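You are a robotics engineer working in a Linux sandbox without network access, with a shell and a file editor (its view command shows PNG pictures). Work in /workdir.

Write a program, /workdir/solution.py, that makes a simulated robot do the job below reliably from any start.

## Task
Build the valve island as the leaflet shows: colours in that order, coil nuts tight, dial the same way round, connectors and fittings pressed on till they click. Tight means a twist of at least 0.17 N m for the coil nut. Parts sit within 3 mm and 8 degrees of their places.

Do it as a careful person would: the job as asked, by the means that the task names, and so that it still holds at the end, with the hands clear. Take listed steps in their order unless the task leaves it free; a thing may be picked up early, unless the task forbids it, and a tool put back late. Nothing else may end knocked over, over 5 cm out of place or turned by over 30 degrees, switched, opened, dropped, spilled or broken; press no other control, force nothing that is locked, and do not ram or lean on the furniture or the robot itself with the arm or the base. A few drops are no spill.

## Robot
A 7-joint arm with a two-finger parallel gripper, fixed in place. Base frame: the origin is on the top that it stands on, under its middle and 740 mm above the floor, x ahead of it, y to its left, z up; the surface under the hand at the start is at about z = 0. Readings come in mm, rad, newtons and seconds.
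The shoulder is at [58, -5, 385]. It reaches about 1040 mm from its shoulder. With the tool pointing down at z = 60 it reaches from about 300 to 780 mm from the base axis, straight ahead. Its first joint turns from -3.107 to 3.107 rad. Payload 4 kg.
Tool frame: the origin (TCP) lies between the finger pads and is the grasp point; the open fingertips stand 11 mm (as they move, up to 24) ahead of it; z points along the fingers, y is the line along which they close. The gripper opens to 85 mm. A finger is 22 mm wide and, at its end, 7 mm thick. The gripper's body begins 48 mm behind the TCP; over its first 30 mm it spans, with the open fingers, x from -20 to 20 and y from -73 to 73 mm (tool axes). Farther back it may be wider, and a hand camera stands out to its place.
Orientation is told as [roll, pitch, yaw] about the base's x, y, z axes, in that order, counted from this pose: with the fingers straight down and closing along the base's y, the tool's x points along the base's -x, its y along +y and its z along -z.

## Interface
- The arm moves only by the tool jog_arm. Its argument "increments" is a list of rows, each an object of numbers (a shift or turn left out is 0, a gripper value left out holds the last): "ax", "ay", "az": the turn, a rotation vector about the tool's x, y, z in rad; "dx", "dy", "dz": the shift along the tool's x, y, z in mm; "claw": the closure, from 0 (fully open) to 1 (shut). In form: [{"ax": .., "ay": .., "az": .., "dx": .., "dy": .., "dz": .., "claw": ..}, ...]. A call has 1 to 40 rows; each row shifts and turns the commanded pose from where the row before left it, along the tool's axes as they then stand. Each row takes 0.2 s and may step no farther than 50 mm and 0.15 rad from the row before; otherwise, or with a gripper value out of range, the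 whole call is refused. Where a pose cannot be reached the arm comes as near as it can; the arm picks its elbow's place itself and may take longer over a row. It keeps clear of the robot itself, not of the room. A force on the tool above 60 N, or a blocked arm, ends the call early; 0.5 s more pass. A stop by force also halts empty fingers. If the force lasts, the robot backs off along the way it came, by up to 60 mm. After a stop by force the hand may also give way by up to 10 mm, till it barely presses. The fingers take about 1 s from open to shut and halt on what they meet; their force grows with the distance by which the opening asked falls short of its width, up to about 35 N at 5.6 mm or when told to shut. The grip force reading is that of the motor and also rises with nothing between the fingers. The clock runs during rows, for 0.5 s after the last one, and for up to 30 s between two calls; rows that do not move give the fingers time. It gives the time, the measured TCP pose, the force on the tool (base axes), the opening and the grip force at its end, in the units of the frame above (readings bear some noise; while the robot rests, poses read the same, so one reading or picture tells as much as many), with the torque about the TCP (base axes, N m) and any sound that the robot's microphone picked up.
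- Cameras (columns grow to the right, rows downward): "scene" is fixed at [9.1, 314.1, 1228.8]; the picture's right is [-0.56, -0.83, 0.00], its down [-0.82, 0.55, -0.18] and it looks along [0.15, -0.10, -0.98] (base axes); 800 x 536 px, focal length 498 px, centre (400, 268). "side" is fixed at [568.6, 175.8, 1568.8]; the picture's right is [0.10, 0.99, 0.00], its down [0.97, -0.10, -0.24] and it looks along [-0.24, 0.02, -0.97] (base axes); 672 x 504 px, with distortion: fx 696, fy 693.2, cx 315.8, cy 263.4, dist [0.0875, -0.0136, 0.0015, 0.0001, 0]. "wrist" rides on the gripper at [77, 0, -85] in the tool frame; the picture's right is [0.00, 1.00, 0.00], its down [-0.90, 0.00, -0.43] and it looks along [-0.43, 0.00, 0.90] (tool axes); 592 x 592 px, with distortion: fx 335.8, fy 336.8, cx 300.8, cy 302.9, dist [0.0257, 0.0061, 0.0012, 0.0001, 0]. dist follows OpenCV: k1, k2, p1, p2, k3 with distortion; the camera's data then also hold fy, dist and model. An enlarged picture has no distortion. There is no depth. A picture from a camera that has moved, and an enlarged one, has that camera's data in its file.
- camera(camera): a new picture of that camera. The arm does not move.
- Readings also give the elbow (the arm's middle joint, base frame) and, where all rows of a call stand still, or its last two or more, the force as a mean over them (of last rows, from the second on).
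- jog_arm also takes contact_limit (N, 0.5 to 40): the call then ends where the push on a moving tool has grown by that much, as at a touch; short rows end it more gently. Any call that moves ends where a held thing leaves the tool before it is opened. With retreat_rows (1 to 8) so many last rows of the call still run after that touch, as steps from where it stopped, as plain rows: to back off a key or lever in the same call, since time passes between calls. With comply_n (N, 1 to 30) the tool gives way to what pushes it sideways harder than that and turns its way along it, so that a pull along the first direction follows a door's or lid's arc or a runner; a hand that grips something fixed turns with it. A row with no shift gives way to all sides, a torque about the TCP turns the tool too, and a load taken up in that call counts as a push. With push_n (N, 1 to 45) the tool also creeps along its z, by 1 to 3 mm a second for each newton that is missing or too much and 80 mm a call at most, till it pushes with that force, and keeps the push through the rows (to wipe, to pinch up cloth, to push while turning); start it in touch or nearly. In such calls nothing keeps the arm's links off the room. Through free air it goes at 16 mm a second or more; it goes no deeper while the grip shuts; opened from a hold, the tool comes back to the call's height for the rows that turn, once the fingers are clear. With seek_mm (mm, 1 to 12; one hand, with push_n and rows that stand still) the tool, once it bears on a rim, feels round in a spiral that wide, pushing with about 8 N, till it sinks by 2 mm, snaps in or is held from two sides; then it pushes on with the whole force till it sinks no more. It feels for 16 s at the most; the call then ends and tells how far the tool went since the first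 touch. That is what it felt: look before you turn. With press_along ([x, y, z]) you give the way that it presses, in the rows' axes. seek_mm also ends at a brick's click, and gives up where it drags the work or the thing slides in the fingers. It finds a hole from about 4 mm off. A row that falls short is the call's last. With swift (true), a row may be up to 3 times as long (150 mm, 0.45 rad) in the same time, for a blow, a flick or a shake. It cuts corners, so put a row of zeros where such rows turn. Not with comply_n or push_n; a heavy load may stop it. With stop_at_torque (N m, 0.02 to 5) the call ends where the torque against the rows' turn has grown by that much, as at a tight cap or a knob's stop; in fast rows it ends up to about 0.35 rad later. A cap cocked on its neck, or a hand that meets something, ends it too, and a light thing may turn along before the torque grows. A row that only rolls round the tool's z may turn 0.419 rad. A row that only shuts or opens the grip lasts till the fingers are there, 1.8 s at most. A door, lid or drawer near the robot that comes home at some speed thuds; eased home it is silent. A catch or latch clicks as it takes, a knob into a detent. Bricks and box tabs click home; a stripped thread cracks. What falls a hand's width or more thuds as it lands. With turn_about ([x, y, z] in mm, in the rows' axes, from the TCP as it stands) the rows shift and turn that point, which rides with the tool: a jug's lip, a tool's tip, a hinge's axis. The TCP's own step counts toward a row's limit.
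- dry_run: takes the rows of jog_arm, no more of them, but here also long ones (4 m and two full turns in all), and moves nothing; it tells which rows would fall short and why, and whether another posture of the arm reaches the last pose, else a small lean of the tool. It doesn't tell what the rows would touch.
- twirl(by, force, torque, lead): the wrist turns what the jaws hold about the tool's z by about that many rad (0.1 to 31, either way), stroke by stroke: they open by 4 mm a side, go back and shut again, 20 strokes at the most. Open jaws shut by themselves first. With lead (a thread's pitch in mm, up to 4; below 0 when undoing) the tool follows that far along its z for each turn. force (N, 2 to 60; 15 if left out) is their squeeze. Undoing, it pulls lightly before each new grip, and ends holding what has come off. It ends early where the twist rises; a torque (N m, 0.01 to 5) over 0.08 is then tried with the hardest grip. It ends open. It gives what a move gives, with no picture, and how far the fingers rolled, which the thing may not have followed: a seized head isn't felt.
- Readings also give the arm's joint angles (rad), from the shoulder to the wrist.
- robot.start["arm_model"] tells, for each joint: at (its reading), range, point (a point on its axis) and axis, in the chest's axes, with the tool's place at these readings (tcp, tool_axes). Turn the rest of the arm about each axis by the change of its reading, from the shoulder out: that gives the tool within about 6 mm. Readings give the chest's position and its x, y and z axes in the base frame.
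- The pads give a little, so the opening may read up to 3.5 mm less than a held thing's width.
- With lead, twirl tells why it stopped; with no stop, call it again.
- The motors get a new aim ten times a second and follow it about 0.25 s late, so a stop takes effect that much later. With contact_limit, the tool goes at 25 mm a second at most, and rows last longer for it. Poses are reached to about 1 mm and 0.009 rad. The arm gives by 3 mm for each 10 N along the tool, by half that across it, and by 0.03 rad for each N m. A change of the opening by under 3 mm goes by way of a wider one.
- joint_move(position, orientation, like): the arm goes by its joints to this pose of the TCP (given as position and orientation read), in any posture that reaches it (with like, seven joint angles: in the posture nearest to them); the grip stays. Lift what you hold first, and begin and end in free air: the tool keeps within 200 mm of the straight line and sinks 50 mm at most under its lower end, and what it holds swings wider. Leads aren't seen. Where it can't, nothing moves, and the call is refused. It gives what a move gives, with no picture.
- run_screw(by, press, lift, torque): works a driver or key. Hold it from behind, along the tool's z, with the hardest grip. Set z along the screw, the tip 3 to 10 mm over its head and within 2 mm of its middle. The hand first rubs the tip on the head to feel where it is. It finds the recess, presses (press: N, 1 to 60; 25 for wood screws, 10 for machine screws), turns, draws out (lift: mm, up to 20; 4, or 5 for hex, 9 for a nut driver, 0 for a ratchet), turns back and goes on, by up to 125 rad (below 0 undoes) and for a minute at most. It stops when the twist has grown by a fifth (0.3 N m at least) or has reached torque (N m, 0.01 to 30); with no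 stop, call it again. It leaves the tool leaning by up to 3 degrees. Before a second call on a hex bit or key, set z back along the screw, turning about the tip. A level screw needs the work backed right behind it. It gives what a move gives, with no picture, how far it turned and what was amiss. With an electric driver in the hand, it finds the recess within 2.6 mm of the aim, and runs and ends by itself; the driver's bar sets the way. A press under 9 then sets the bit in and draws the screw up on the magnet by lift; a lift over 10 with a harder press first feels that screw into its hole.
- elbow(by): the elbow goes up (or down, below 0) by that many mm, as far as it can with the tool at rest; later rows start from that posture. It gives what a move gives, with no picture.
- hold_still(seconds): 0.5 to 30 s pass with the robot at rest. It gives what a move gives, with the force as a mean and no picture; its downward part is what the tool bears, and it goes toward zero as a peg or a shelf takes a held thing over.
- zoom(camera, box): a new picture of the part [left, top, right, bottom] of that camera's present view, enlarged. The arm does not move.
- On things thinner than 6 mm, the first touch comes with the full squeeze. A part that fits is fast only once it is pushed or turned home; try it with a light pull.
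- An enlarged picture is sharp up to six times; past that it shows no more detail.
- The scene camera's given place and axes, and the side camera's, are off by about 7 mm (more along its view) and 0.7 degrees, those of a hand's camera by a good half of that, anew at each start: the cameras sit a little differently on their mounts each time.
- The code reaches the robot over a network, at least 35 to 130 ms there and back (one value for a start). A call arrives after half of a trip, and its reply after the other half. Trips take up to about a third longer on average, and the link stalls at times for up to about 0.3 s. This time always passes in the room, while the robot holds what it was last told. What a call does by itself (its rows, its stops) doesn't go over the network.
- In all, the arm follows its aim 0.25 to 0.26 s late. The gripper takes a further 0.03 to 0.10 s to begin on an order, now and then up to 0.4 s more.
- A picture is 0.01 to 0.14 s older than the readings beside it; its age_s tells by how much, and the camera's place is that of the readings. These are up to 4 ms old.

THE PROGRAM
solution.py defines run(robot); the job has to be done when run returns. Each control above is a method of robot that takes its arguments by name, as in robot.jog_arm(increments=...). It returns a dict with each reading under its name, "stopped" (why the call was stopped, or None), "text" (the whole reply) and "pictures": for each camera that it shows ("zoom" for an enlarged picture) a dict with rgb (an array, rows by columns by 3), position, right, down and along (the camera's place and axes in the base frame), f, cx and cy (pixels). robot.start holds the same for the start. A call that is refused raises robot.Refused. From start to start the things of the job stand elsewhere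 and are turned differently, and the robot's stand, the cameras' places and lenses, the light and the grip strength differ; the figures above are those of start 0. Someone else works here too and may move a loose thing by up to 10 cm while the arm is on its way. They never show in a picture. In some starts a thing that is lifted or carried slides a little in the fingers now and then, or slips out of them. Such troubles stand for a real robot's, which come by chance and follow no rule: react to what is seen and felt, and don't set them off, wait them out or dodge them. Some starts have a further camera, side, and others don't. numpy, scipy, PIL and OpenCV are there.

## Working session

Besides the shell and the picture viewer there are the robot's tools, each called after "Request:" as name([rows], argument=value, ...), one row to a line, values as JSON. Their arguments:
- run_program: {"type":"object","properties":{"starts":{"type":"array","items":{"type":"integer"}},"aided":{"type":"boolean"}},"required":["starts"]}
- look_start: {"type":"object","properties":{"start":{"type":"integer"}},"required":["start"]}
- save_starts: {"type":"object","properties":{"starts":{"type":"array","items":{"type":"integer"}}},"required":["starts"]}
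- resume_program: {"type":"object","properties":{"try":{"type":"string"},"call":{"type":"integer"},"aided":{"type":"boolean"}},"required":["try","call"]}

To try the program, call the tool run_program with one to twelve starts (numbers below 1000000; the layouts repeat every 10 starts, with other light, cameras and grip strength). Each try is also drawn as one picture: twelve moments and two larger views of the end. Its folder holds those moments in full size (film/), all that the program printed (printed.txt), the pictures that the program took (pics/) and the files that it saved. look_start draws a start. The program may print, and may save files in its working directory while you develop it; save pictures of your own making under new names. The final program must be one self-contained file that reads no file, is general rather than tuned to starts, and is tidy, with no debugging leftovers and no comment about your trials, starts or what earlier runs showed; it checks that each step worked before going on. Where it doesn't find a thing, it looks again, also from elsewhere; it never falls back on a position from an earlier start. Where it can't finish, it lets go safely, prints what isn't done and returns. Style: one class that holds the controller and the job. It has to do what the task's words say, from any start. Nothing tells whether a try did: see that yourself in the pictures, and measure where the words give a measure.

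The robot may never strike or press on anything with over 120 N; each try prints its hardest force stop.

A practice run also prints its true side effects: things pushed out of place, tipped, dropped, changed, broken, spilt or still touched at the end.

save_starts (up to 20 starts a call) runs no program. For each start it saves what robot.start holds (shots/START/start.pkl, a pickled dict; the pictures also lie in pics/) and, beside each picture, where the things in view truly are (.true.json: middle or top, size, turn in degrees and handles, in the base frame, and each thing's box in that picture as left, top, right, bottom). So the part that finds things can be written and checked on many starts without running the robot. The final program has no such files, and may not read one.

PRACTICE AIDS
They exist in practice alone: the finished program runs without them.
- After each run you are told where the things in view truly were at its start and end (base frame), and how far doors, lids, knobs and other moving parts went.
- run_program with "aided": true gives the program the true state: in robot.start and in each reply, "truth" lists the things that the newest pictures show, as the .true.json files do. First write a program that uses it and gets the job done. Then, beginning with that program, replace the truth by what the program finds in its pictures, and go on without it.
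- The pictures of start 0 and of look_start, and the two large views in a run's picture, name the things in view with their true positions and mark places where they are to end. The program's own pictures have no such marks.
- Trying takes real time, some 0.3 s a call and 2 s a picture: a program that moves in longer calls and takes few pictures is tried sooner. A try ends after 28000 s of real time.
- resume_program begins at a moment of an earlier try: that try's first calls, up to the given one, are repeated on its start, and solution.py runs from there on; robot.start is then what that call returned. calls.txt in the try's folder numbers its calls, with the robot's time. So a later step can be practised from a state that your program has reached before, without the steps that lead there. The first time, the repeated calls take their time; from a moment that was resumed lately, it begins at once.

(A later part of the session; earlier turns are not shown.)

```bash
cd /workdir; cat dev/p2.py
```

```text
# ---------------------------------------------------------------- pictures

def lens_of(picture):
    return np.array([[picture["f"], 0, picture["cx"]], [0, picture.get("fy", picture["f"]), picture["cy"]], [0, 0, 1]])


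def view_of(picture, tool, mount, screens=()):
    """A picture without distortion, with the camera's place and the solids that may be in its way."""
    rgb, lens, pose = np.ascontiguousarray(picture["rgb"]), lens_of(picture), tool @ mount
    if "dist" in picture:
        distortion = np.array(picture["dist"], float)
        lens = cv2.getOptimalNewCameraMatrix(lens, distortion, rgb.shape[1::-1], 0)[0]
        rgb = cv2.undistort(rgb, lens_of(picture), distortion, None, lens)
    tone = np.log(cv2.GaussianBlur(rgb.astype(np.float32), (0, 0), 0.8) + 6)
    return Rec(tone=tone, size=np.array(rgb.shape[1::-1]), focal=np.diag(lens)[:2], centre=lens[:2, 2],
               tool=tool, pose=pose, back=inv(pose), eye=pose[:3, 3], screens=screens)


def project(view, points):
    local = carry(view.back, points)
    return local[..., :2] / np.maximum(local[..., 2:], 1) * view.focal + view.centre


def sight(view, pixels, plane):
    """Where the rays through pixels meet the xy plane of a pose, in that pose's axes."""
    camera = inv(plane) @ view.pose
    across = (np.asarray(pixels, float) - view.centre) / view.focal
    rays = across @ camera[:3, :2].T + camera[:3, 2]
    return camera[:3, 3] + rays * camera[2, 3] / np.maximum(-rays[..., 2:], 1e-3)


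def framed(view, pixels, border=4):
    return ((pixels >= border) & (pixels < view.size - border)).all(-1)


def lattice(xs, ys):
    """A grid of points in the xy plane, with a row for each y."""
    return np.stack(np.meshgrid(xs, ys, [0.0]), -1)[:, :, 0]


def sample(image, pixels):
    """An image's values at a grid of pixels."""
    pixels = pixels.astype(np.float32)
    return cv2.remap(image, pixels[..., 0], pixels[..., 1], cv2.INTER_LINEAR, borderMode=cv2.BORDER_REPLICATE)


def hue(tone):
    """Warmth, greenness and lightness. Shade alters only the last."""
    red, green, blue = np.moveaxis(tone, -1, 0)
    return np.stack([red - blue, green - (red + blue) / 2, (red + green + blue) / 3], -1)


def hidden(solids, points, eye):
    covered = np.zeros(len(points), bool)
    rays = points - eye
    for solid in solids:
        middle = solid.frame[:3, 3] - eye
        along = np.clip(rays @ middle / (rays ** 2).sum(1), 0, 1)
        near = norm(rays * along[:, None] - middle, axis=1) < norm(solid.half)
        covered[near] |= hides(solid, points[near], eye)
    return covered


def grown(solid, by):
    return Rec(**{**vars(solid), "half": solid.half + by, "radii": getattr(solid, "radii", 0) + by})


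def open_table(view, walls=()):
    """The pixels whose rays reach the table's level near the robot, short of the walls and without meeting a screen."""
    grid = np.stack(np.meshgrid(*[np.arange(1.5, size, 4) for size in view.size]), -1)
    points = sight(view, grid.reshape(-1, 2), shift(z=1)) + [0, 0, 1]
    free = (norm(points - SHOULDER, axis=1) < 1150) & (norm(points[:, :2] - view.eye[:2], axis=1) < 1.4 * view.eye[2])
    free &= ~hidden([grown(solid, 4) for solid in view.screens] + [grown(wall, 11) for wall in walls], points, view.eye)
    free = free.reshape(grid.shape[:2]).astype(np.uint8)
    return cv2.resize(free, tuple(view.size), interpolation=cv2.INTER_NEAREST).astype(bool)


def patches(mask, least):
    """Each connected patch of a mask as an array of pixels."""
    count, labels, stats, _ = cv2.connectedComponentsWithStats(mask.astype(np.uint8))
    for label in range(1, count):
        left, top, width, height, area = stats[label]
        if area >= least:
            yield np.argwhere(labels[top:top + height, left:left + width] == label)[:, ::-1] + [left, top]


def black_dots(view, plane):
    """Middles, in pixels, of the whole black dots of a port's size on a plane."""
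    light = view.tone.mean(-1)
    size = int(14 * view.focal[0] / (view.eye[2] - plane[2, 3])) | 1
    depth = cv2.morphologyEx(np.exp(light), cv2.MORPH_CLOSE, np.ones((size, size), np.uint8)) / np.exp(light)
    found = []
    for pixels in patches(depth > 1.7, 12):
        spots = sight(view, pixels, plane)[:, :2]
        radii = 2 * np.sqrt(np.maximum(np.linalg.eigvalsh(np.cov(spots.T)), 0))
        slack = 0.15 + 0.7 * view.eye[2] / view.focal[0]
        if framed(view, pixels).all() and np.ptp(radii) < slack and abs(radii.mean() - 4) < 0.3 + slack:
            found.append(project(view, carry(plane, np.r_[spots.mean(0), 0])))
    return np.reshape(found, (-1, 2))


def align(model, seen):
    """The flat pose that best carries model points onto seen ones."""
    a, b = [p[:, 0] + 1j * p[:, 1] for p in (model, seen)]
    spin = np.exp(1j * np.angle(np.vdot(a - a.mean(), b - b.mean())))
    origin = b.mean() - spin * a.mean()
    return flat(origin.real, origin.imag, np.angle(spin))


def find_manifold(view):
    """The island's frame, from the pattern of brass nipples and black ports, or None."""
    colour = hue(view.tone)
    colour -= np.median(colour, (0, 1))
    brass = [sight(view, p.mean(0), shift(z=SHOULDER_TOP))
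             for p in patches((colour[..., 0] > 0.6) & (colour[..., 1] > 0.08), 60)]
    dots = sight(view, black_dots(view, shift(z=DECK)), shift(z=DECK))
    best, most = None, 6
    for nipple, dot, own_nipple, own_dot in product(brass, dots, NIPPLES[2:], PORTS[:6]):
        if abs(norm(nipple - dot) - norm((own_nipple - own_dot)[:2])) > 6:
            continue
        pose = align(np.array([own_nipple, own_dot]), np.array([nipple, dot]))
        pairs = [(own, seen) for group, found in ((NIPPLES, brass), (PORTS, dots))
                 for own, seen in product(group, found) if norm((carry(pose, own) - seen)[:2]) < 6]
        if len(pairs) > most:
            best, most = align(*np.swapaxes(pairs, 0, 1)), len(pairs)
    return best


def ports_in(view, island):
    """Each port that a view shows, with its dot; the island's frame may be off by less than half their spacing."""
    dots = black_dots(view, shift(z=DECK))
    pairs = [(port, dot, offset) for dot in dots for port in PORTS
             if norm(offset := (sight(view, dot, island @ shift(z=DECK)) - port)[:2]) < 26]
    groups = [[(port, dot) for port, dot, offset in pairs if norm(offset - common) < 5] for _, _, common in pairs]
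    return max((group for group in groups if len(group) > 2), key=len, default=[])


# Warmth, greenness and lightness beside the table's, share of warm pixels, and area in mm^2, for each side that differs.
LOOKS = {
    ("body", "red"): [(1.49, -0.65, -0.8, 0.8, 2700)], ("body", "green"): [(-0.18, 0.72, -0.75, 0, 2600)],
    ("body", "blue"): [(-1.04, 0.06, -0.45, 0, 2600)], ("body", "yellow"): [(1.42, 0.36, -0.15, 0.8, 2700)],
    ("coil", None): [(0.21, -0.03, -0.88, 0, 1950)], ("nut", None): [(1.14, 0.26, -0.4, 0.7, 660)],
    ("connector", None): [(0.17, -0.02, -0.05, 0.06, 600)], ("silencer", None): [(0.52, 0, -0.72, 0.4, 520)],
    ("cap", None): [(0.98, -0.4, -0.5, 0.7, 720)],
    ("gauge", None): [(0.24, -0.01, 0.33, 0, 1220), (0.2, 0, -0.88, 0.21, 1060), (0.55, 0.04, -0.77, 0.5, 1100)],
}


def beside_table(view, free):
    """A view's colours less the table's, and the pixels that stand out from it."""
    colour = hue(view.tone)
    colour -= np.median(colour[free], 0)
    differs = (colour[..., 0] > 0.09) | (colour[..., 0] < -0.25) | (colour[..., 1] > 0.15)
    differs = cv2.morphologyEx(differs.astype(np.uint8), cv2.MORPH_OPEN, np.ones((2, 2), np.uint8))
    return colour, cv2.morphologyEx(differs, cv2.MORPH_CLOSE, np.ones((3, 3), np.uint8)).astype(bool)


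def table_edges(view, colour, free):
    """The bearing and distance from the base of each edge of the table that a view shows."""
    outward = np.arange(0, 1100, 4)
    for bearing in (0, pi / 2, pi, -pi / 2):
        pixels = project(view, carry(turn(z=bearing), lattice(outward, np.arange(-900, 900, 10))))
        shades = sample(np.where(free[..., None], colour, np.nan), pixels)
        shades[~framed(view, pixels)] = np.nan
        inner = np.roll(shades, 2, 1)
        changes = [(np.roll(shades, -steps, 1) - inner) / (0.033, np.inf, -0.45) for steps in (1, 3, 6, 10)]
        change = np.min(np.max(changes, -1), 0)
        ends = ((change > 1) & (np.abs(inner[..., 0]) < 0.07)).sum(0)
        ends *= ends > 0.6 * np.isfinite(change).sum(0)
        if ends.max() >= 15:
            yield bearing, outward[ends.argmax()]


def find_things(view, colour, differs, free):
    """The things that stand out from the table, each with the part it most resembles."""
    inside = cv2.erode(free.astype(np.uint8), np.ones((3, 3), np.uint8), borderValue=0)
    found = []
    for pixels in patches(differs & free, 30):
        columns, rows = pixels.T
        outline = sight(view, cv2.convexHull(pixels)[:, 0], shift(z=14))[:, :2].astype(np.float32)
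        (x, y), size, degrees = cv2.minAreaRect(outline)
        area, whole = cv2.contourArea(outline), inside[rows, columns].all()
        if area < 200 or min(size) < 10 or max(size) > 130:
            continue
        shades = colour[rows, columns]
        look = np.r_[np.median(shades, 0), np.mean(shades[:, 0] > 0.6)]
        unlike = {name: min(np.hypot(norm((look - own[:4]) / [0.25, 0.13, 0.35, 0.2]),
                                     np.log(area / own[4]) / (0.3 if whole or area > own[4] else 0.9)) for own in sides)
                  for name, sides in LOOKS.items()}
        name = min(unlike, key=unlike.get)
        if whole or unlike[name] < 2:
            spot = np.array([x, y, 14])
            hull = box((-size[0] / 2, size[0] / 2), (-size[1] / 2, size[1] / 2), (0, 34), flat(x, y, np.radians(degrees)))
            blur = norm(spot - view.eye) ** 3 / view.eye[2] ** 2 * (1 if whole else 3)
            found.append(Rec(name=name, unlike=unlike, spot=spot, solids=[hull], blur=blur, pose=None))
    return found


def thing_at(name, pose):
    """An entry for the list of loose things, for a known part at a pose."""
    part = PARTS[name[0]]
    return Rec(name=name, unlike={other: 9 * (other != name) for other in LOOKS}, blur=np.inf, pose=pose,
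               spot=np.r_[carry(pose, part.middle)[:2], 14], solids=[moved(solid, pose) for solid in part.solids])


def shown_edges(part, pose, view):
    """Points and tangents on those edges of a part that a view can show."""
    eye = carry(inv(pose), view.eye)
    pieces = [edge for solid in part.solids for edge in edges_of(solid, eye)] + part.marks
    points, tangents = map(np.vstack, zip(*pieces))
    placed = carry(pose, points)
    shown = framed(view, project(view, placed)) & ~hidden(part.solids, points, eye) & ~hidden(view.screens, placed, view.eye)
    return placed[shown], tangents[shown] @ pose[:3, :3].T


def match_edges(view, points, tangents, reach):
    """For each edge point: how far to its side the picture's edge lies, how strong that is, and which way it faces."""
    rays = points - view.eye
    sideways = np.cross(rays, tangents)
    square = norm(sideways, axis=1) / norm(rays, axis=1)
    sideways /= np.maximum(norm(sideways, axis=1, keepdims=True), 1e-9)
    pitch = max(0.15, 0.7 * norm(rays, axis=1).mean() / view.focal[0])
    steps = pitch * np.arange(-int(reach / pitch) - 3, int(reach / pitch) + 4)
    grid = points[:, None] + steps[:, None] * sideways[:, None]
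    profile = sum(sample(view.tone, project(view, grid + slide * tangents[:, None])) for slide in (-0.5, 0, 0.5)) / 3
    change = norm(profile[:, 2:] - profile[:, :-2], axis=-1)
    before, at, after = change[:, :-2], change[:, 1:-1], change[:, 2:]
    strength = np.where((at >= before) & (at > after), at ** 2 / (at ** 2 + 0.07 ** 2), 0)
    best = np.arange(len(points)), (strength * at ** 0.25 * np.exp(-(steps[2:-2] / reach) ** 2)).argmax(1)
    fine = 0.5 * (before - after)[best] / np.minimum((before - 2 * at + after)[best], -1e-6)
    return steps[2:-2][best[1]] + pitch * np.clip(fine, -1, 1), strength[best] * (square > 0.25), sideways


def fit_edges(part, pose, views, pivot, spread, reaches=(4, 3, 2, 1.2, 0.8)):
    """Moves a part about a pivot, within a spread, onto its edges in the views. Gives its pose and the share that match."""
    spread, total, share = np.array(spread, float), np.zeros(6), 0.0
    for reach in reaches:
        shown = [(view, *shown_edges(part, pose, view)) for view in views]
        matches = [(points, *match_edges(view, points, tangents, reach)) for view, points, tangents in shown if len(points) >= 12]
        if not matches:
            return pose, 0.0
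        points, miss, weight, sideways = map(np.concatenate, zip(*matches))
        sideways = sideways @ pivot[:3, :3]
        slope, step = np.c_[sideways, np.cross(carry(inv(pivot), points), sideways)] * spread, np.zeros(6)
        for _ in range(6):
            trust = weight / (1 + ((miss - slope @ step) / (0.3 * reach)) ** 2)
            step = np.linalg.solve(slope.T * trust @ slope + np.eye(6), slope.T @ (trust * miss) - total)
        total += step
        pose = pivot @ nudge(step * spread) @ inv(pivot) @ pose
        share = np.mean(weight * np.exp(-((miss - slope @ step) / 0.5) ** 2))
    return pose, share


SLIDING, LEANING = (5, 5, 0, 0, 0, 0.3), (5, 5, 5, 0.25, 0.25, 0.3)     # spreads for a part that lies flat, or not


def refit(part, pose, views, spread=SLIDING, reaches=(4, 3, 2, 1.2, 0.8)):
    return fit_edges(part, pose, views, shift(*carry(pose, part.middle)), spread, reaches)


def best_fits(fits, count):
    return sorted(fits, key=lambda fit: -fit[1])[:count]


def grain_of(view, point):
    """A view's edges, blurred to a millimetre at a point, as vectors that turn twice as fast as the edges do."""
    scale = view.focal[0] / norm(point - view.eye)
    down, across = np.gradient(cv2.GaussianBlur(hue(view.tone) * (scale, scale, 0.2 * scale), (0, 0), 0.6 * scale), axis=(0, 1))
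    grain = ((down - 1j * across) ** 2).sum(-1)
    grain /= np.abs(grain) + 0.08 ** 2
    return cv2.GaussianBlur(np.dstack([grain.real, grain.imag]).astype(np.float32), (0, 0), 0.8 * scale)


def sweep(part, pose, view, grain, reach):
    """Shifts a part over the table, by up to a reach, to where its edges best follow the grain. Gives its pose and how well."""
    points, tangents = shown_edges(part, pose, view)
    if len(points) < 12:
        return pose, -1.0
    angles = 2 * np.angle((project(view, points + tangents) - project(view, points)) @ (1, 1j))
    steps = lattice(*[np.arange(-reach, reach + 1, 2)] * 2).reshape(-1, 3)
    scores = (sample(grain, project(view, points + steps[:, None])) * np.c_[np.cos(angles), np.sin(angles)]).mean((1, 2))
    return shift(*steps[scores.argmax()]) @ pose, scores.max()


def locate(part, spot, views, rests, reach):
    """The pose of a part that lies as in one of the rests, within a reach of a spot, and the share of its edges that match."""
    grain, fits = grain_of(views[0], spot), []
    for rest in rests:
        ways = (0,) if len(part.alike) > 1 and abs(rest[2, 2]) > 0.99 else ANY_WAY
        rough = best_fits([sweep(part, flat(*spot[:2], way) @ rest, views[0], grain, reach) for way in ways], 12)
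        rough = best_fits([refit(part, pose, views[:1], reaches=(4, 3, 2)) for pose, _ in rough], 6)
        fits += best_fits([refit(part, pose, views, reaches=(3, 2, 1.2, 0.8)) for pose, _ in rough], 1)
    fits = best_fits(fits, 3)
    if len(views) > 1:
        leaning = [refit(part, pose, views, LEANING, (6, 4, 3, 2, 1.2, 0.8)) for pose, _ in fits]
        fits += [(pose, share) for pose, share in leaning if share > fits[0][1] + 0.15]
    return best_fits(fits, 1)[0]


def ribs_on_top(pose, views):
    """A nut's pose, turned over if need be so that its ribbed face is its top."""
    view = max(views, key=lambda view: abs(pose[:3, 2] @ view.pose[:3, 2]))
    near, far = sorted((pose, pose @ shift(z=14) @ ON_HEAD), key=lambda own: norm(carry(own, (0, 0, 14)) - view.eye))
    rings = np.array([circle(radius, 14, near, 144)[0] for radius in (7, 8, 9, 10)])
    ripples = np.abs(np.fft.rfft(sample(view.tone, project(view, rings)).mean((0, 2)))) / 72
    return near if ripples[20:29].max() > 0.018 else far


def find_leaflet(view, island):
    """The leaflet's frame, from the pale band that its foot makes on the table behind the island, or None."""
    colour = hue(view.tone)
    table = sample(colour, project(view, carry(island, lattice(np.arange(50, 110, 4), np.arange(-400, 100, 4)))))
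    colour -= np.median(table, (0, 1))
    paper = np.where((colour[..., 0] > 0.12) & (colour[..., 2] > 0), 1, -1) * open_table(view)
    foot = -np.ones((241, 21), np.float32)
    foot[14:-14, 10:] = 1
    grid, best, most = lattice(np.arange(-140, 141, 2), np.arange(-440, 441, 2)), None, 0.6 * foot.size
    for yaw in np.arange(-0.5, 0.5, 0.01):
        place = island @ flat(200, -140, yaw)
        pixels = project(view, carry(place, grid))
        scores = cv2.matchTemplate(sample(paper.astype(np.float32), pixels) * framed(view, pixels), foot, cv2.TM_CCORR)
        row, column = np.unravel_index(scores.argmax(), scores.shape)
        if scores.max() > most:
            best, most = place @ shift(*grid[row + 120, column + 10]), scores.max()
    if best is not None:
        return fit_edges(LEAFLET, best, [view], best, (8, 8, 0, 0, 0, 0.03), (12, 8, 5, 3))[0]
    return None


def print_round(view, page, point, reach):
    """The colours of a square of the page's lowest panels, beside the paper's, at five pixels a millimetre."""
    steps = np.arange(-reach, reach + 0.1, 0.2)
    square, blank = point + lattice(steps, steps), lattice(point[0] + np.arange(-15, 15), (14, 17, 78, 81))
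    ink, paper = [hue(sample(view.tone, project(view, carry(page, grid)))) for grid in (square, blank)]
    return ink - np.median(paper, (0, 1))


INKS = {"red": (0.6, -0.34), "green": (-0.17, 0.36), "blue": (-0.66, -0.06), "yellow": (0.74, 0.17)}


def read_colours(view, page):
    """The colours of the valve bodies in the drawing of the finished island, from station 1 on, or None."""
    seen = np.array([np.median(print_round(view, page, point, 2), (0, 1))[:2] for point in DRAWN_BODIES])
    misses = {order: norm(seen - [INKS[name] for name in order], axis=1) for order in permutations(INKS)}
    order = min(misses, key=lambda order: misses[order].sum())
    return order if misses[order].max() < 0.3 else None


def read_dial(light):
    """How a drawn dial is turned, from its label lying toward the bottom of the page, or None."""
    bright = light > np.percentile(light, (30, 90)).mean()
    (x, y), radius = cv2.minEnclosingCircle(max(patches(bright, 1), key=len).astype(np.float32))
    rows, columns = np.indices(light.shape)
    spokes = columns - x + 1j * (rows - y)
    ring = np.abs(np.abs(spokes) / radius - 0.63) < 0.1
    dark = np.maximum(np.median(light[ring]) - light[ring], 0) ** 3
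    label = 1j * np.sum(dark * spokes[ring] / np.abs(spokes[ring])) / (dark.sum() + 1e-9)
    if abs(radius - 24.5) > 3 or abs(label) < 0.85:
        return None
    quarter = np.round(np.angle(label) / (pi / 2)) * pi / 2
    return quarter if abs(np.angle(label) - quarter) < 0.2 else np.angle(label)


def read_fittings(view, page):
    """The kind and turn of the fitting on each nipple in the drawing from above, or None."""
    middles = np.array([np.median(print_round(view, page, point, 2), (0, 1)) for point in DRAWN_NIPPLES])
    cap, gauge = middles[:, 1].argmin(), middles[:, 2].argmax()
    dial = read_dial(print_round(view, page, DRAWN_NIPPLES[gauge], 8)[..., 2])
    if cap == gauge or middles[cap, 1] > -0.25 or dial is None:
        return None
    fittings = [("silencer", 0.0)] * len(NIPPLES)
    fittings[cap], fittings[gauge] = ("cap", 0.0), ("gauge", dial)
    return fittings
```

```bash
cd /workdir; cat dev/p3.py
```

```text
# ---------------------------------------------------------------- the controller and the job

HOVER = 60.0                            # how far from a part the hand stops for a look
APPROACH = 18.0                         # how far over a stud, plug or nipple a part is brought
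PICK_PLAY, LEAVE_PLAY = 13.0, 8.0       # how much wider than the part the fingers open
GOOD_MATCH = 0.5                        # the share of a part's edges that a picture has to show
TWISTS = 0.28, 0.22, 0.19               # N m for a coil nut; the lesser ones serve if the fingers slip round it first
HARDEST_PRESS = 21.0                    # N
UNSEEN = box((-200, 900), (-900, 900), (0, 280))
# Side, distance and turn of the hand from which the manifold's ports are sighted, and how far along their row it aims.
SIGHTINGS = [((-0.4, 0.2, 1), 230, 2.4, -70), ((0.1, -0.6, 1), 200, 1.6, -50), ((0, -0.2, 1), 290, 0.8, -130),
             ((0.5, 0, 1), 200, 0, 60), ((0, 0, 1), 190, 0, -50), ((0.2, 0.3, 1), 290, -0.8, 130),
             ((0.1, 0.6, 1), 200, -1.6, 50), ((-0.1, 0, 1), 250, -2.2, 90)]
# Each round of a search: the turn of its survey, the side from which things are inspected, and how unlike they may look.
SEARCHES = [(None, (0, 0, 1), 3), (0.25, (0.3, 0.2, 1), 4.5), (-0.25, (-0.1, -0.35, 1), 7), (0.1, (0, 0, 1), 13)]
PAGE_SIDE = (-0.45, 0, 0.9)             # whence the leaflet is looked at
# Places within easy reach where a part might be set down.
HANDY_SPOTS = np.array([SHOULDER * (1, 1, 0) + radius * np.array([np.cos(bearing), np.sin(bearing), 0])
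                        for radius in (400, 440, 360, 480, 520) for bearing in np.arange(-13, 13) * 0.1])


class ValveIslandBuilder:
    """Every step raises RuntimeError, with the reason, if it did not work."""

    def __init__(self, robot):
        self.robot, self.reading = robot, robot.start
        self.lens = robot.start["pictures"]["wrist"]
        self.mount = inv(self.pose) @ frame(*[self.lens[key] for key in ("right", "down", "along", "position")])
        self.arm = arm_of(robot.start)
        self.aim = self.pose            # the pose that the arm was last told to take
        self.island = None
        self.unseen, self.leaflet, self.walls = [UNSEEN], [], []
        self.mounted = []               # the solids of the manifold and of the parts on it
        self.steps = []                 # the name and the seat of each part that is still to be mounted
        self.things = []                # what lies loose
        self.on_table = np.zeros(len(HANDY_SPOTS), bool)
        self.load = None                # the held part, its width and its pose in the tool frame
        self.fall = None                # the stretch of the way on which a part has left the fingers
        self.fallen = set()             # the names of parts that may not stand upright

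    # ------------------------------------------------------------ moving

    @property
    def pose(self):
        pose = shift(*self.reading["position"])
        pose[:3, :3] = Rotation.from_euler("xyz", self.reading["orientation"]).as_matrix()
        return pose @ DOWN

    @property
    def gap(self):
        return self.reading["finger_gap"]

    @property
    def fixtures(self):
        return STAND + self.leaflet + self.walls + self.mounted

    @property
    def finished(self):
        """The solids that the island will have gained in the end."""
        return [moved(solid, seat) for name, seat in self.steps for solid in PARTS[name[0]].solids]

    def obstacles(self, without=None):
        return self.fixtures + self.unseen + [solid for thing in self.things if thing is not without for solid in thing.solids]

    def check_load(self):
        """Notes where a part has left the fingers, so that it is looked for there."""
        if self.load is None:
            return
        if self.gap < 6 or "left the" in (self.reading["stopped"] or ""):
            self.lose(self.load.name, self.load.last_at)
        self.load.last_at = self.pose[:3, 3]

    def lose(self, name, last_at):
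        self.load, self.fall = None, (last_at, self.pose[:3, 3])
        self.fallen.add(name)
        self.open_to(max(self.gap, PARTS[name[0]].width) + LEAVE_PLAY)
        raise RuntimeError("it slipped out of the fingers")

    def glide(self, goal, step=20, **options):
        """Goes straight to a tool pose near by. False if the arm stopped on the way."""
        poses = straight(self.aim, goal, step)
        steps = [inv(a) @ b for a, b in zip([self.aim] + poses, poses)]
        rows = [dict(zip(("dx", "dy", "dz", "ax", "ay", "az"), map(float, [*step[:3, 3], *rotvec(step)]))) for step in steps]
        for first in range(0, len(rows), 40):
            self.reading = self.robot.jog_arm(increments=rows[first:first + 40], **options)
            self.aim = self.pose if self.reading["stopped"] else poses[min(first + 40, len(poses)) - 1]
            self.check_load()
            if self.reading["stopped"]:
                return False
        return True

    def rest(self):
        self.reading = self.robot.hold_still(seconds=0.5)
        self.check_load()

    def open_to(self, gap):
        if abs(gap - self.gap) > 1.5:
            self.reading = self.robot.jog_arm(increments=[{"claw": float(np.clip(1 - gap / FULLY_OPEN, 0, 1))}])

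    def room_at(self, pose, solids, gap=None):
        """How far the hand and its load would be from the table and from solids."""
        points = hand_points(round(gap or self.gap), False)
        if self.load is not None:
            points = np.vstack([points, carry(self.load.held, self.load.part.points)])
        points = carry(pose, points)
        return min(clearance(points, solids), points[:, 2].min())

    def raised(self, joints, height):
        """A posture like the given one with the tool lifted to a height, as a list of one or none."""
        pose = tool_at(self.arm, joints)[0]
        outward = pose[:2, 3] - HAND_LENGTH * pose[:2, 2] - SHOULDER[:2]
        for out in (0, 12, 30, -30, 60, 100) if pose[2, 3] < height - 15 else ():
            lifted = posture_for(self.arm, shift(*outward / norm(outward) * out, height - pose[2, 3]) @ pose, joints)
            if lifted is not None:
                return [lifted]
        return []

    def ways_to(self, goal, gap=None):
        """The postures of each free way to a tool pose, the lowest way first."""
        solids, first, last = self.obstacles(), np.array(self.reading["joint angles"]), posture_for(self.arm, goal)
        ends = [(pose, self.room_at(pose, solids, gap) - 3) for pose in (self.pose, goal)]
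        mast_margin = 18 if clear_of_mast(first, self.pose, 20) else -LINK_RADIUS

        def free(start, end, margin):
            for joints in np.linspace(start, end, int(np.abs(end - start).max() / 0.06) + 3)[1:]:
                pose = tool_at(self.arm, joints)[0]
                needed = min(margin, *[room + 0.15 * apart(pose, at)[0] for at, room in ends])
                if not clear_of_mast(joints, pose, mast_margin) or self.room_at(pose, solids, gap) < needed:
                    return False
            return True

        heights = (0, 90, 130, 170, 210, 260, 320, 380) if last is not None else ()
        for margin, detour, height in product((24, 9), (False, True), heights):
            stops = [first, *self.raised(first, height), *self.raised(last, height), last]
            if detour:
                bearing = np.clip((first[0] + last[0]) / 2, -1.2, 0.7)
                middle = self.raised(upright_posture(over_table(bearing, 360, 60)), max(height, 90))
                stops = [first, *self.raised(first, height), *middle, *self.raised(last, height), last]
            if all(free(start, end, margin) for start, end in zip(stops, stops[1:])):
                yield [joints for start, end in zip(stops, stops[1:])
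                       for joints in np.linspace(start, end, int(np.abs(end - start)[:4].max() / 1.1) + 2)[1:]]

    def can_reach(self, goal, gap=None):
        return any(self.ways_to(goal, gap))

    def travel(self, goal):
        """Goes to a tool pose through free air, with the elbow up."""
        for refusals in range(6):
            way = next(islice(self.ways_to(goal), 2 * refusals, None), None)
            if way is None:
                break
            try:
                for joints in way:
                    self.swing_to(goal if joints is way[-1] else tool_at(self.arm, joints)[0], joints)
                return
            except self.robot.Refused:
                continue
        raise RuntimeError("there is no free way for the arm")

    def swing_to(self, pose, joints):
        angles = Rotation.from_matrix((pose @ DOWN)[:3, :3]).as_euler("xyz")
        self.reading = self.robot.joint_move(position=pose[:3, 3].tolist(), orientation=angles.tolist(), like=joints.tolist())
        stopped = self.reading["stopped"] or np.greater(apart(self.pose, pose), (6, 0.05)).any()
        self.aim = self.pose if stopped else pose
        self.check_load()
        if stopped:
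            raise RuntimeError("the arm was stopped on its way")

    # ------------------------------------------------------------ seeing

    def picture(self):
        return view_of(self.robot.camera(camera="wrist")["pictures"]["wrist"], self.pose, self.mount, self.screens())

    def close_up(self, point, radius):
        """An enlarged view of what lies within a radius of a point."""
        local = carry(inv(self.pose @ self.mount), point)
        middle = cv2.projectPoints(local, np.zeros(3), np.zeros(3), lens_of(self.lens),
                                   np.array(self.lens.get("dist", np.zeros(5)), float))[0].ravel()
        size = np.array(self.lens["rgb"].shape[1::-1])
        half = np.clip(radius * self.lens["f"] * norm(local) / local[2] ** 2, size.min() / 12, size.min() / 2)
        middle = np.clip(middle, half, size - half)
        reply = self.robot.zoom(camera="wrist", box=[int(edge) for edge in np.r_[middle - half, middle + half]])
        return view_of(reply["pictures"]["zoom"], self.pose, self.mount, self.screens())

    def view_on(self, part, pose):
        """A close view of a part, once the arm is at rest."""
        self.rest()
        return self.close_up(carry(pose, part.middle), part.radius + 9)

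    def screens(self):
        """All that may hide a loose thing from the camera."""
        return [moved(solid, self.pose) for solid in fingers(self.gap) + HAND_BODY[:1]] + self.fixtures

    def look_at(self, target, span, side=(0, 0, 1), twist=0.0):
        """Brings the camera to a distance from a target, as nearly on the given side of it as the room allows."""
        solids, options = self.obstacles(), []
        side = np.divide(side, norm(side))
        facing = shift(*target) @ turn(z=np.arctan2(side[1], side[0])) @ turn(y=np.arccos(side[2]))
        slants = [(0, 0)] + [(slant, bearing) for slant in (0.15, 0.3, 0.5, 0.7) for bearing in np.arange(8) * pi / 4]
        for (slant, bearing), roll, aside, farther in product(slants, np.arange(16) * pi / 8, (0, 0.3), (1, 1.4)):
            eye = facing @ turn(slant * np.cos(bearing), slant * np.sin(bearing)) @ shift(z=span * farther)
            pose = eye @ turn(z=roll) @ DOWN @ turn(x=-aside) @ inv(self.mount)
            joints = upright_posture(pose) if pose[2, 2] < -0.6 else None
            if joints is not None and joints[1] > 0.15 and 0.5 < joints[3] < 2.45 and abs(joints[6]) < 2.7:
                options.append((slant + 0.15 * aside + 0.6 * (farther - 1) + 0.05 * abs(joints[6] - twist), pose, eye[:3, 3]))
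        blinds = [solid for solid in self.fixtures if distance(solid, target) > 0]
        for _, pose, eye in sorted(options, key=lambda option: option[0])[:400]:
            if not hidden(blinds, np.array([target]), eye).any() and self.room_at(pose, solids, FULLY_OPEN) > 20 and self.can_reach(pose):
                self.travel(pose)
                self.open_to(FULLY_OPEN)
                return self.rest()
        raise RuntimeError("there is no place to look from")

    def find_walls(self, view):
        """Takes all that is more than a finger's thickness beyond the table's edges for wall."""
        free = open_table(view, self.walls)
        edges = table_edges(view, beside_table(view, free)[0], free) if free.any() else ()
        walls = [box((far + 7, far + 400), (-1500, 1500), (-20, 1500), turn(z=bearing)) for bearing, far in edges]
        self.walls += walls
        self.things = [thing for thing in self.things if clearance(thing.spot[None], walls) > 7]

    def scan(self, view, known=None):
        """Brings the list of loose things up to date. A known thing is set apart from any that touches it."""
        free = open_table(view, self.walls)
        if free.mean() < 0.02:
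            return
        colour, differs = beside_table(view, free)
        bare = cv2.erode((free & ~differs).astype(np.uint8), np.ones((7, 7), np.uint8), borderValue=0)
        self.on_table |= sample(bare, project(view, HANDY_SPOTS[None]))[0] > 0
        self.things = [thing for thing in self.things if not sample(bare, project(view, thing.spot[None, None]))[0, 0]]
        for thing in self.things:
            thing.blur *= 1.03
        if known is not None:
            corners = project(view, np.vstack([solid.corners for solid in known.solids])).round().astype(np.int32)
            differs = cv2.polylines(differs.astype(np.uint8), [cv2.convexHull(corners)], True, 0, 2) > 0
        for new in find_things(view, colour, differs, free):
            rivals = [old for old in self.things if norm(old.spot - new.spot) < 22 or distance(new.solids[0], old.spot) < 0]
            if all(new.blur < old.blur for old in rivals):
                self.forget(*rivals)
                self.things.append(new)

    def thing_near(self, name, spot, within):
        """Of the things near a spot, the one that is most like the named part, or None."""
        near = [thing for thing in self.things if norm(thing.spot - spot) < within]
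        return min(near, key=lambda thing: thing.unlike[name], default=None)

    def forget(self, *things):
        self.things = [known for known in self.things if not any(known is thing for thing in things)]

    # ------------------------------------------------------------ planning a hold

    def room_along(self, start, end, gap, solids):
        """The room round the hand on a straight way, or None if the arm cannot go it."""
        poses = [start] + straight(start, end, 12)
        if any(upright_posture(pose) is None for pose in poses):
            return None
        points, room = hand_points(round(min(gap, FULLY_OPEN))), 8
        for pose in poses:
            room = clearance(carry(pose, points), solids, room)
            if room < 1.5:
                return None
        if clearance(carry(end, points), self.walls, 12) < 12:
            return None
        postures = [posture_for(self.arm, pose) for pose in (start, end, poses[len(poses) // 2])]
        return None if any(joints is None for joints in postures) else room

    def best_way_round(self, pose, ways, hold, width, solids, rise=None):
        """Cost and tool pose of the best way to take a part at a pose with a hold, or to lower it there; or None."""
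        options = []
        for way in ways:
            tool = shift(*pose[:3, 3]) @ turn(z=way) @ shift(*-pose[:3, 3]) @ pose @ hold
            joints = upright_posture(tool)
            if joints is not None and carry(tool, hand_points(round(width), False))[:, 2].min() > 1.5:
                strain = 0.02 * abs(joints[6]) + 0.3 * max(abs(joints[6]) - 2.5, 0) + 10 * max(joints[3] - 2.49, 0)
                options.append((strain + 0.5 * max(0.7 - joints[3], 0), tool))
        best = None
        for strain, tool in sorted(options, key=lambda option: option[0]):
            if best is not None and strain > best[0]:
                break
            above = tool @ shift(z=-HOVER) if rise is None else shift(z=rise) @ tool
            room = self.room_along(tool, above, width + (PICK_PLAY if rise is None else LEAVE_PLAY), solids)
            if room is not None and (best is None or strain + 0.04 * (8 - room) < best[0]):
                best = strain + 0.04 * (8 - room), tool
        return best

    def seating(self, part, seat, hold, solids):
        """Cost and tool pose of the best way to bring a part into its seat with a hold, or None."""
        if tilt_of(hold @ DOWN) > part.lean:
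            return None
        return self.best_way_round(seat, part.alike, hold, part.width, solids, max(part.entry + APPROACH, 50))

    def plan_hold(self, name, pose, solids, later=()):
        """The tool's poses to pick a part up from a pose and to put it straight into its next seat, or None."""
        part, seat, best = PARTS[name[0]], next(seat for own, seat in self.steps if own == name), (np.inf, None)
        holds = [(abs(lean) + 0.1 * rank + 0.03 * abs(wrap(way - pi)), hold_of(part, tip, way, lean))
                 for (rank, tip), way, lean in product(enumerate(part.tips), part.grips, np.arange(-8, 9) * 0.04)]
        for cost, hold in sorted(holds, key=lambda option: option[0]):
            if cost > best[0] or tilt_of(pose) > 0.2:
                break
            put = self.seating(part, seat, hold, solids)
            take = put and self.best_way_round(pose, part.alike, hold, part.width, [*solids, *later])
            if take and cost + put[0] + take[0] < best[0]:
                best = cost + put[0] + take[0], (take[1], put[1])
        return best[1]

    def takes(self, part, pose, tilt, solids):
        """Hold, width and rest of each way to take a part from a pose and set it down tilted less than so; upright first."""
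        for rest in sorted((rest for rest in part.rests if tilt_of(rest) < tilt), key=tilt_of):
            for hold, width, end in holds_for_moving(part, pose, rest):
                if self.best_way_round(pose, (0,), hold, width, solids):
                    yield hold, width, end

    def settings(self, part, source, rest, hold, width, solids):
        """The tool's poses to set a part down on free spots within easy reach; near and roomy spots first."""
        around = solids + self.finished
        rooms = [clearance(spot[None] + [[0, 0, 15], [0, 0, 90]], around, 110) for spot in HANDY_SPOTS]
        spots = [(norm(spot - source) - 6 * room, tuple(spot)) for spot, room, seen in zip(HANDY_SPOTS, rooms, self.on_table)
                 if seen and room > part.radius + 28 and norm(spot - source) > 40]
        rest = shift(z=max(0, 2 - carry(rest @ hold, hand_points(round(width), False))[:, 2].min())) @ rest
        for _, spot in sorted(spots)[:24:2]:
            puts = [self.best_way_round(shift(*spot) @ rest, ways, hold, width, solids, 50) for ways in np.reshape(ANY_WAY, (4, -1))]
            yield from (put for _, put in sorted(filter(None, puts), key=lambda option: option[0]))

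    def leads_on(self, name, pose, solids):
        """Whether a part could be mounted from a pose, or else be turned more upright."""
        if tilt_of(pose) < 0.2:
            return self.plan_hold(name, pose, solids, self.finished) is not None
        return any(self.takes(PARTS[name[0]], pose, tilt_of(pose) - 0.4, solids))

    def plan_move(self, thing):
        """A way to pick a thing up and set it down more upright, or else handier: tool pose, width and rest; or None."""
        part, solids = PARTS[thing.name[0]], self.obstacles(thing)
        square = self.takes(part, thing.pose, tilt_of(thing.pose) + 0.6, solids)
        askew = ((hold, width, rest) for hold, width, rest in holds_askew(part, thing.pose)
                 if self.best_way_round(thing.pose, (0,), hold, width, thing.solids + solids))
        for hold, width, rest in chain(islice(square, 60), islice(askew, 60)):
            if (next(self.settings(part, thing.spot, rest, hold, width, solids), None) is not None
                    and self.can_reach(thing.pose @ hold @ shift(z=-HOVER), width + PICK_PLAY)):
                return thing.pose @ hold, width, rest
        return None

    def plan_setting(self):
        """The tool's pose to set the held part down: as meant and with a way on from there if that can be, else as it is."""
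        load, solids = self.load, self.obstacles()
        for rest, choosy in ((load.rest, True), (load.rest, False), (resting(load.part, self.pose @ load.held), False)):
            for put in islice(self.settings(load.part, load.source, rest, inv(load.held), load.width, solids), 20):
                if (not choosy or self.leads_on(load.name, put @ load.held, solids)) and self.can_reach(shift(z=40) @ put):
                    return put
        raise RuntimeError("there is no room to set it down")
```

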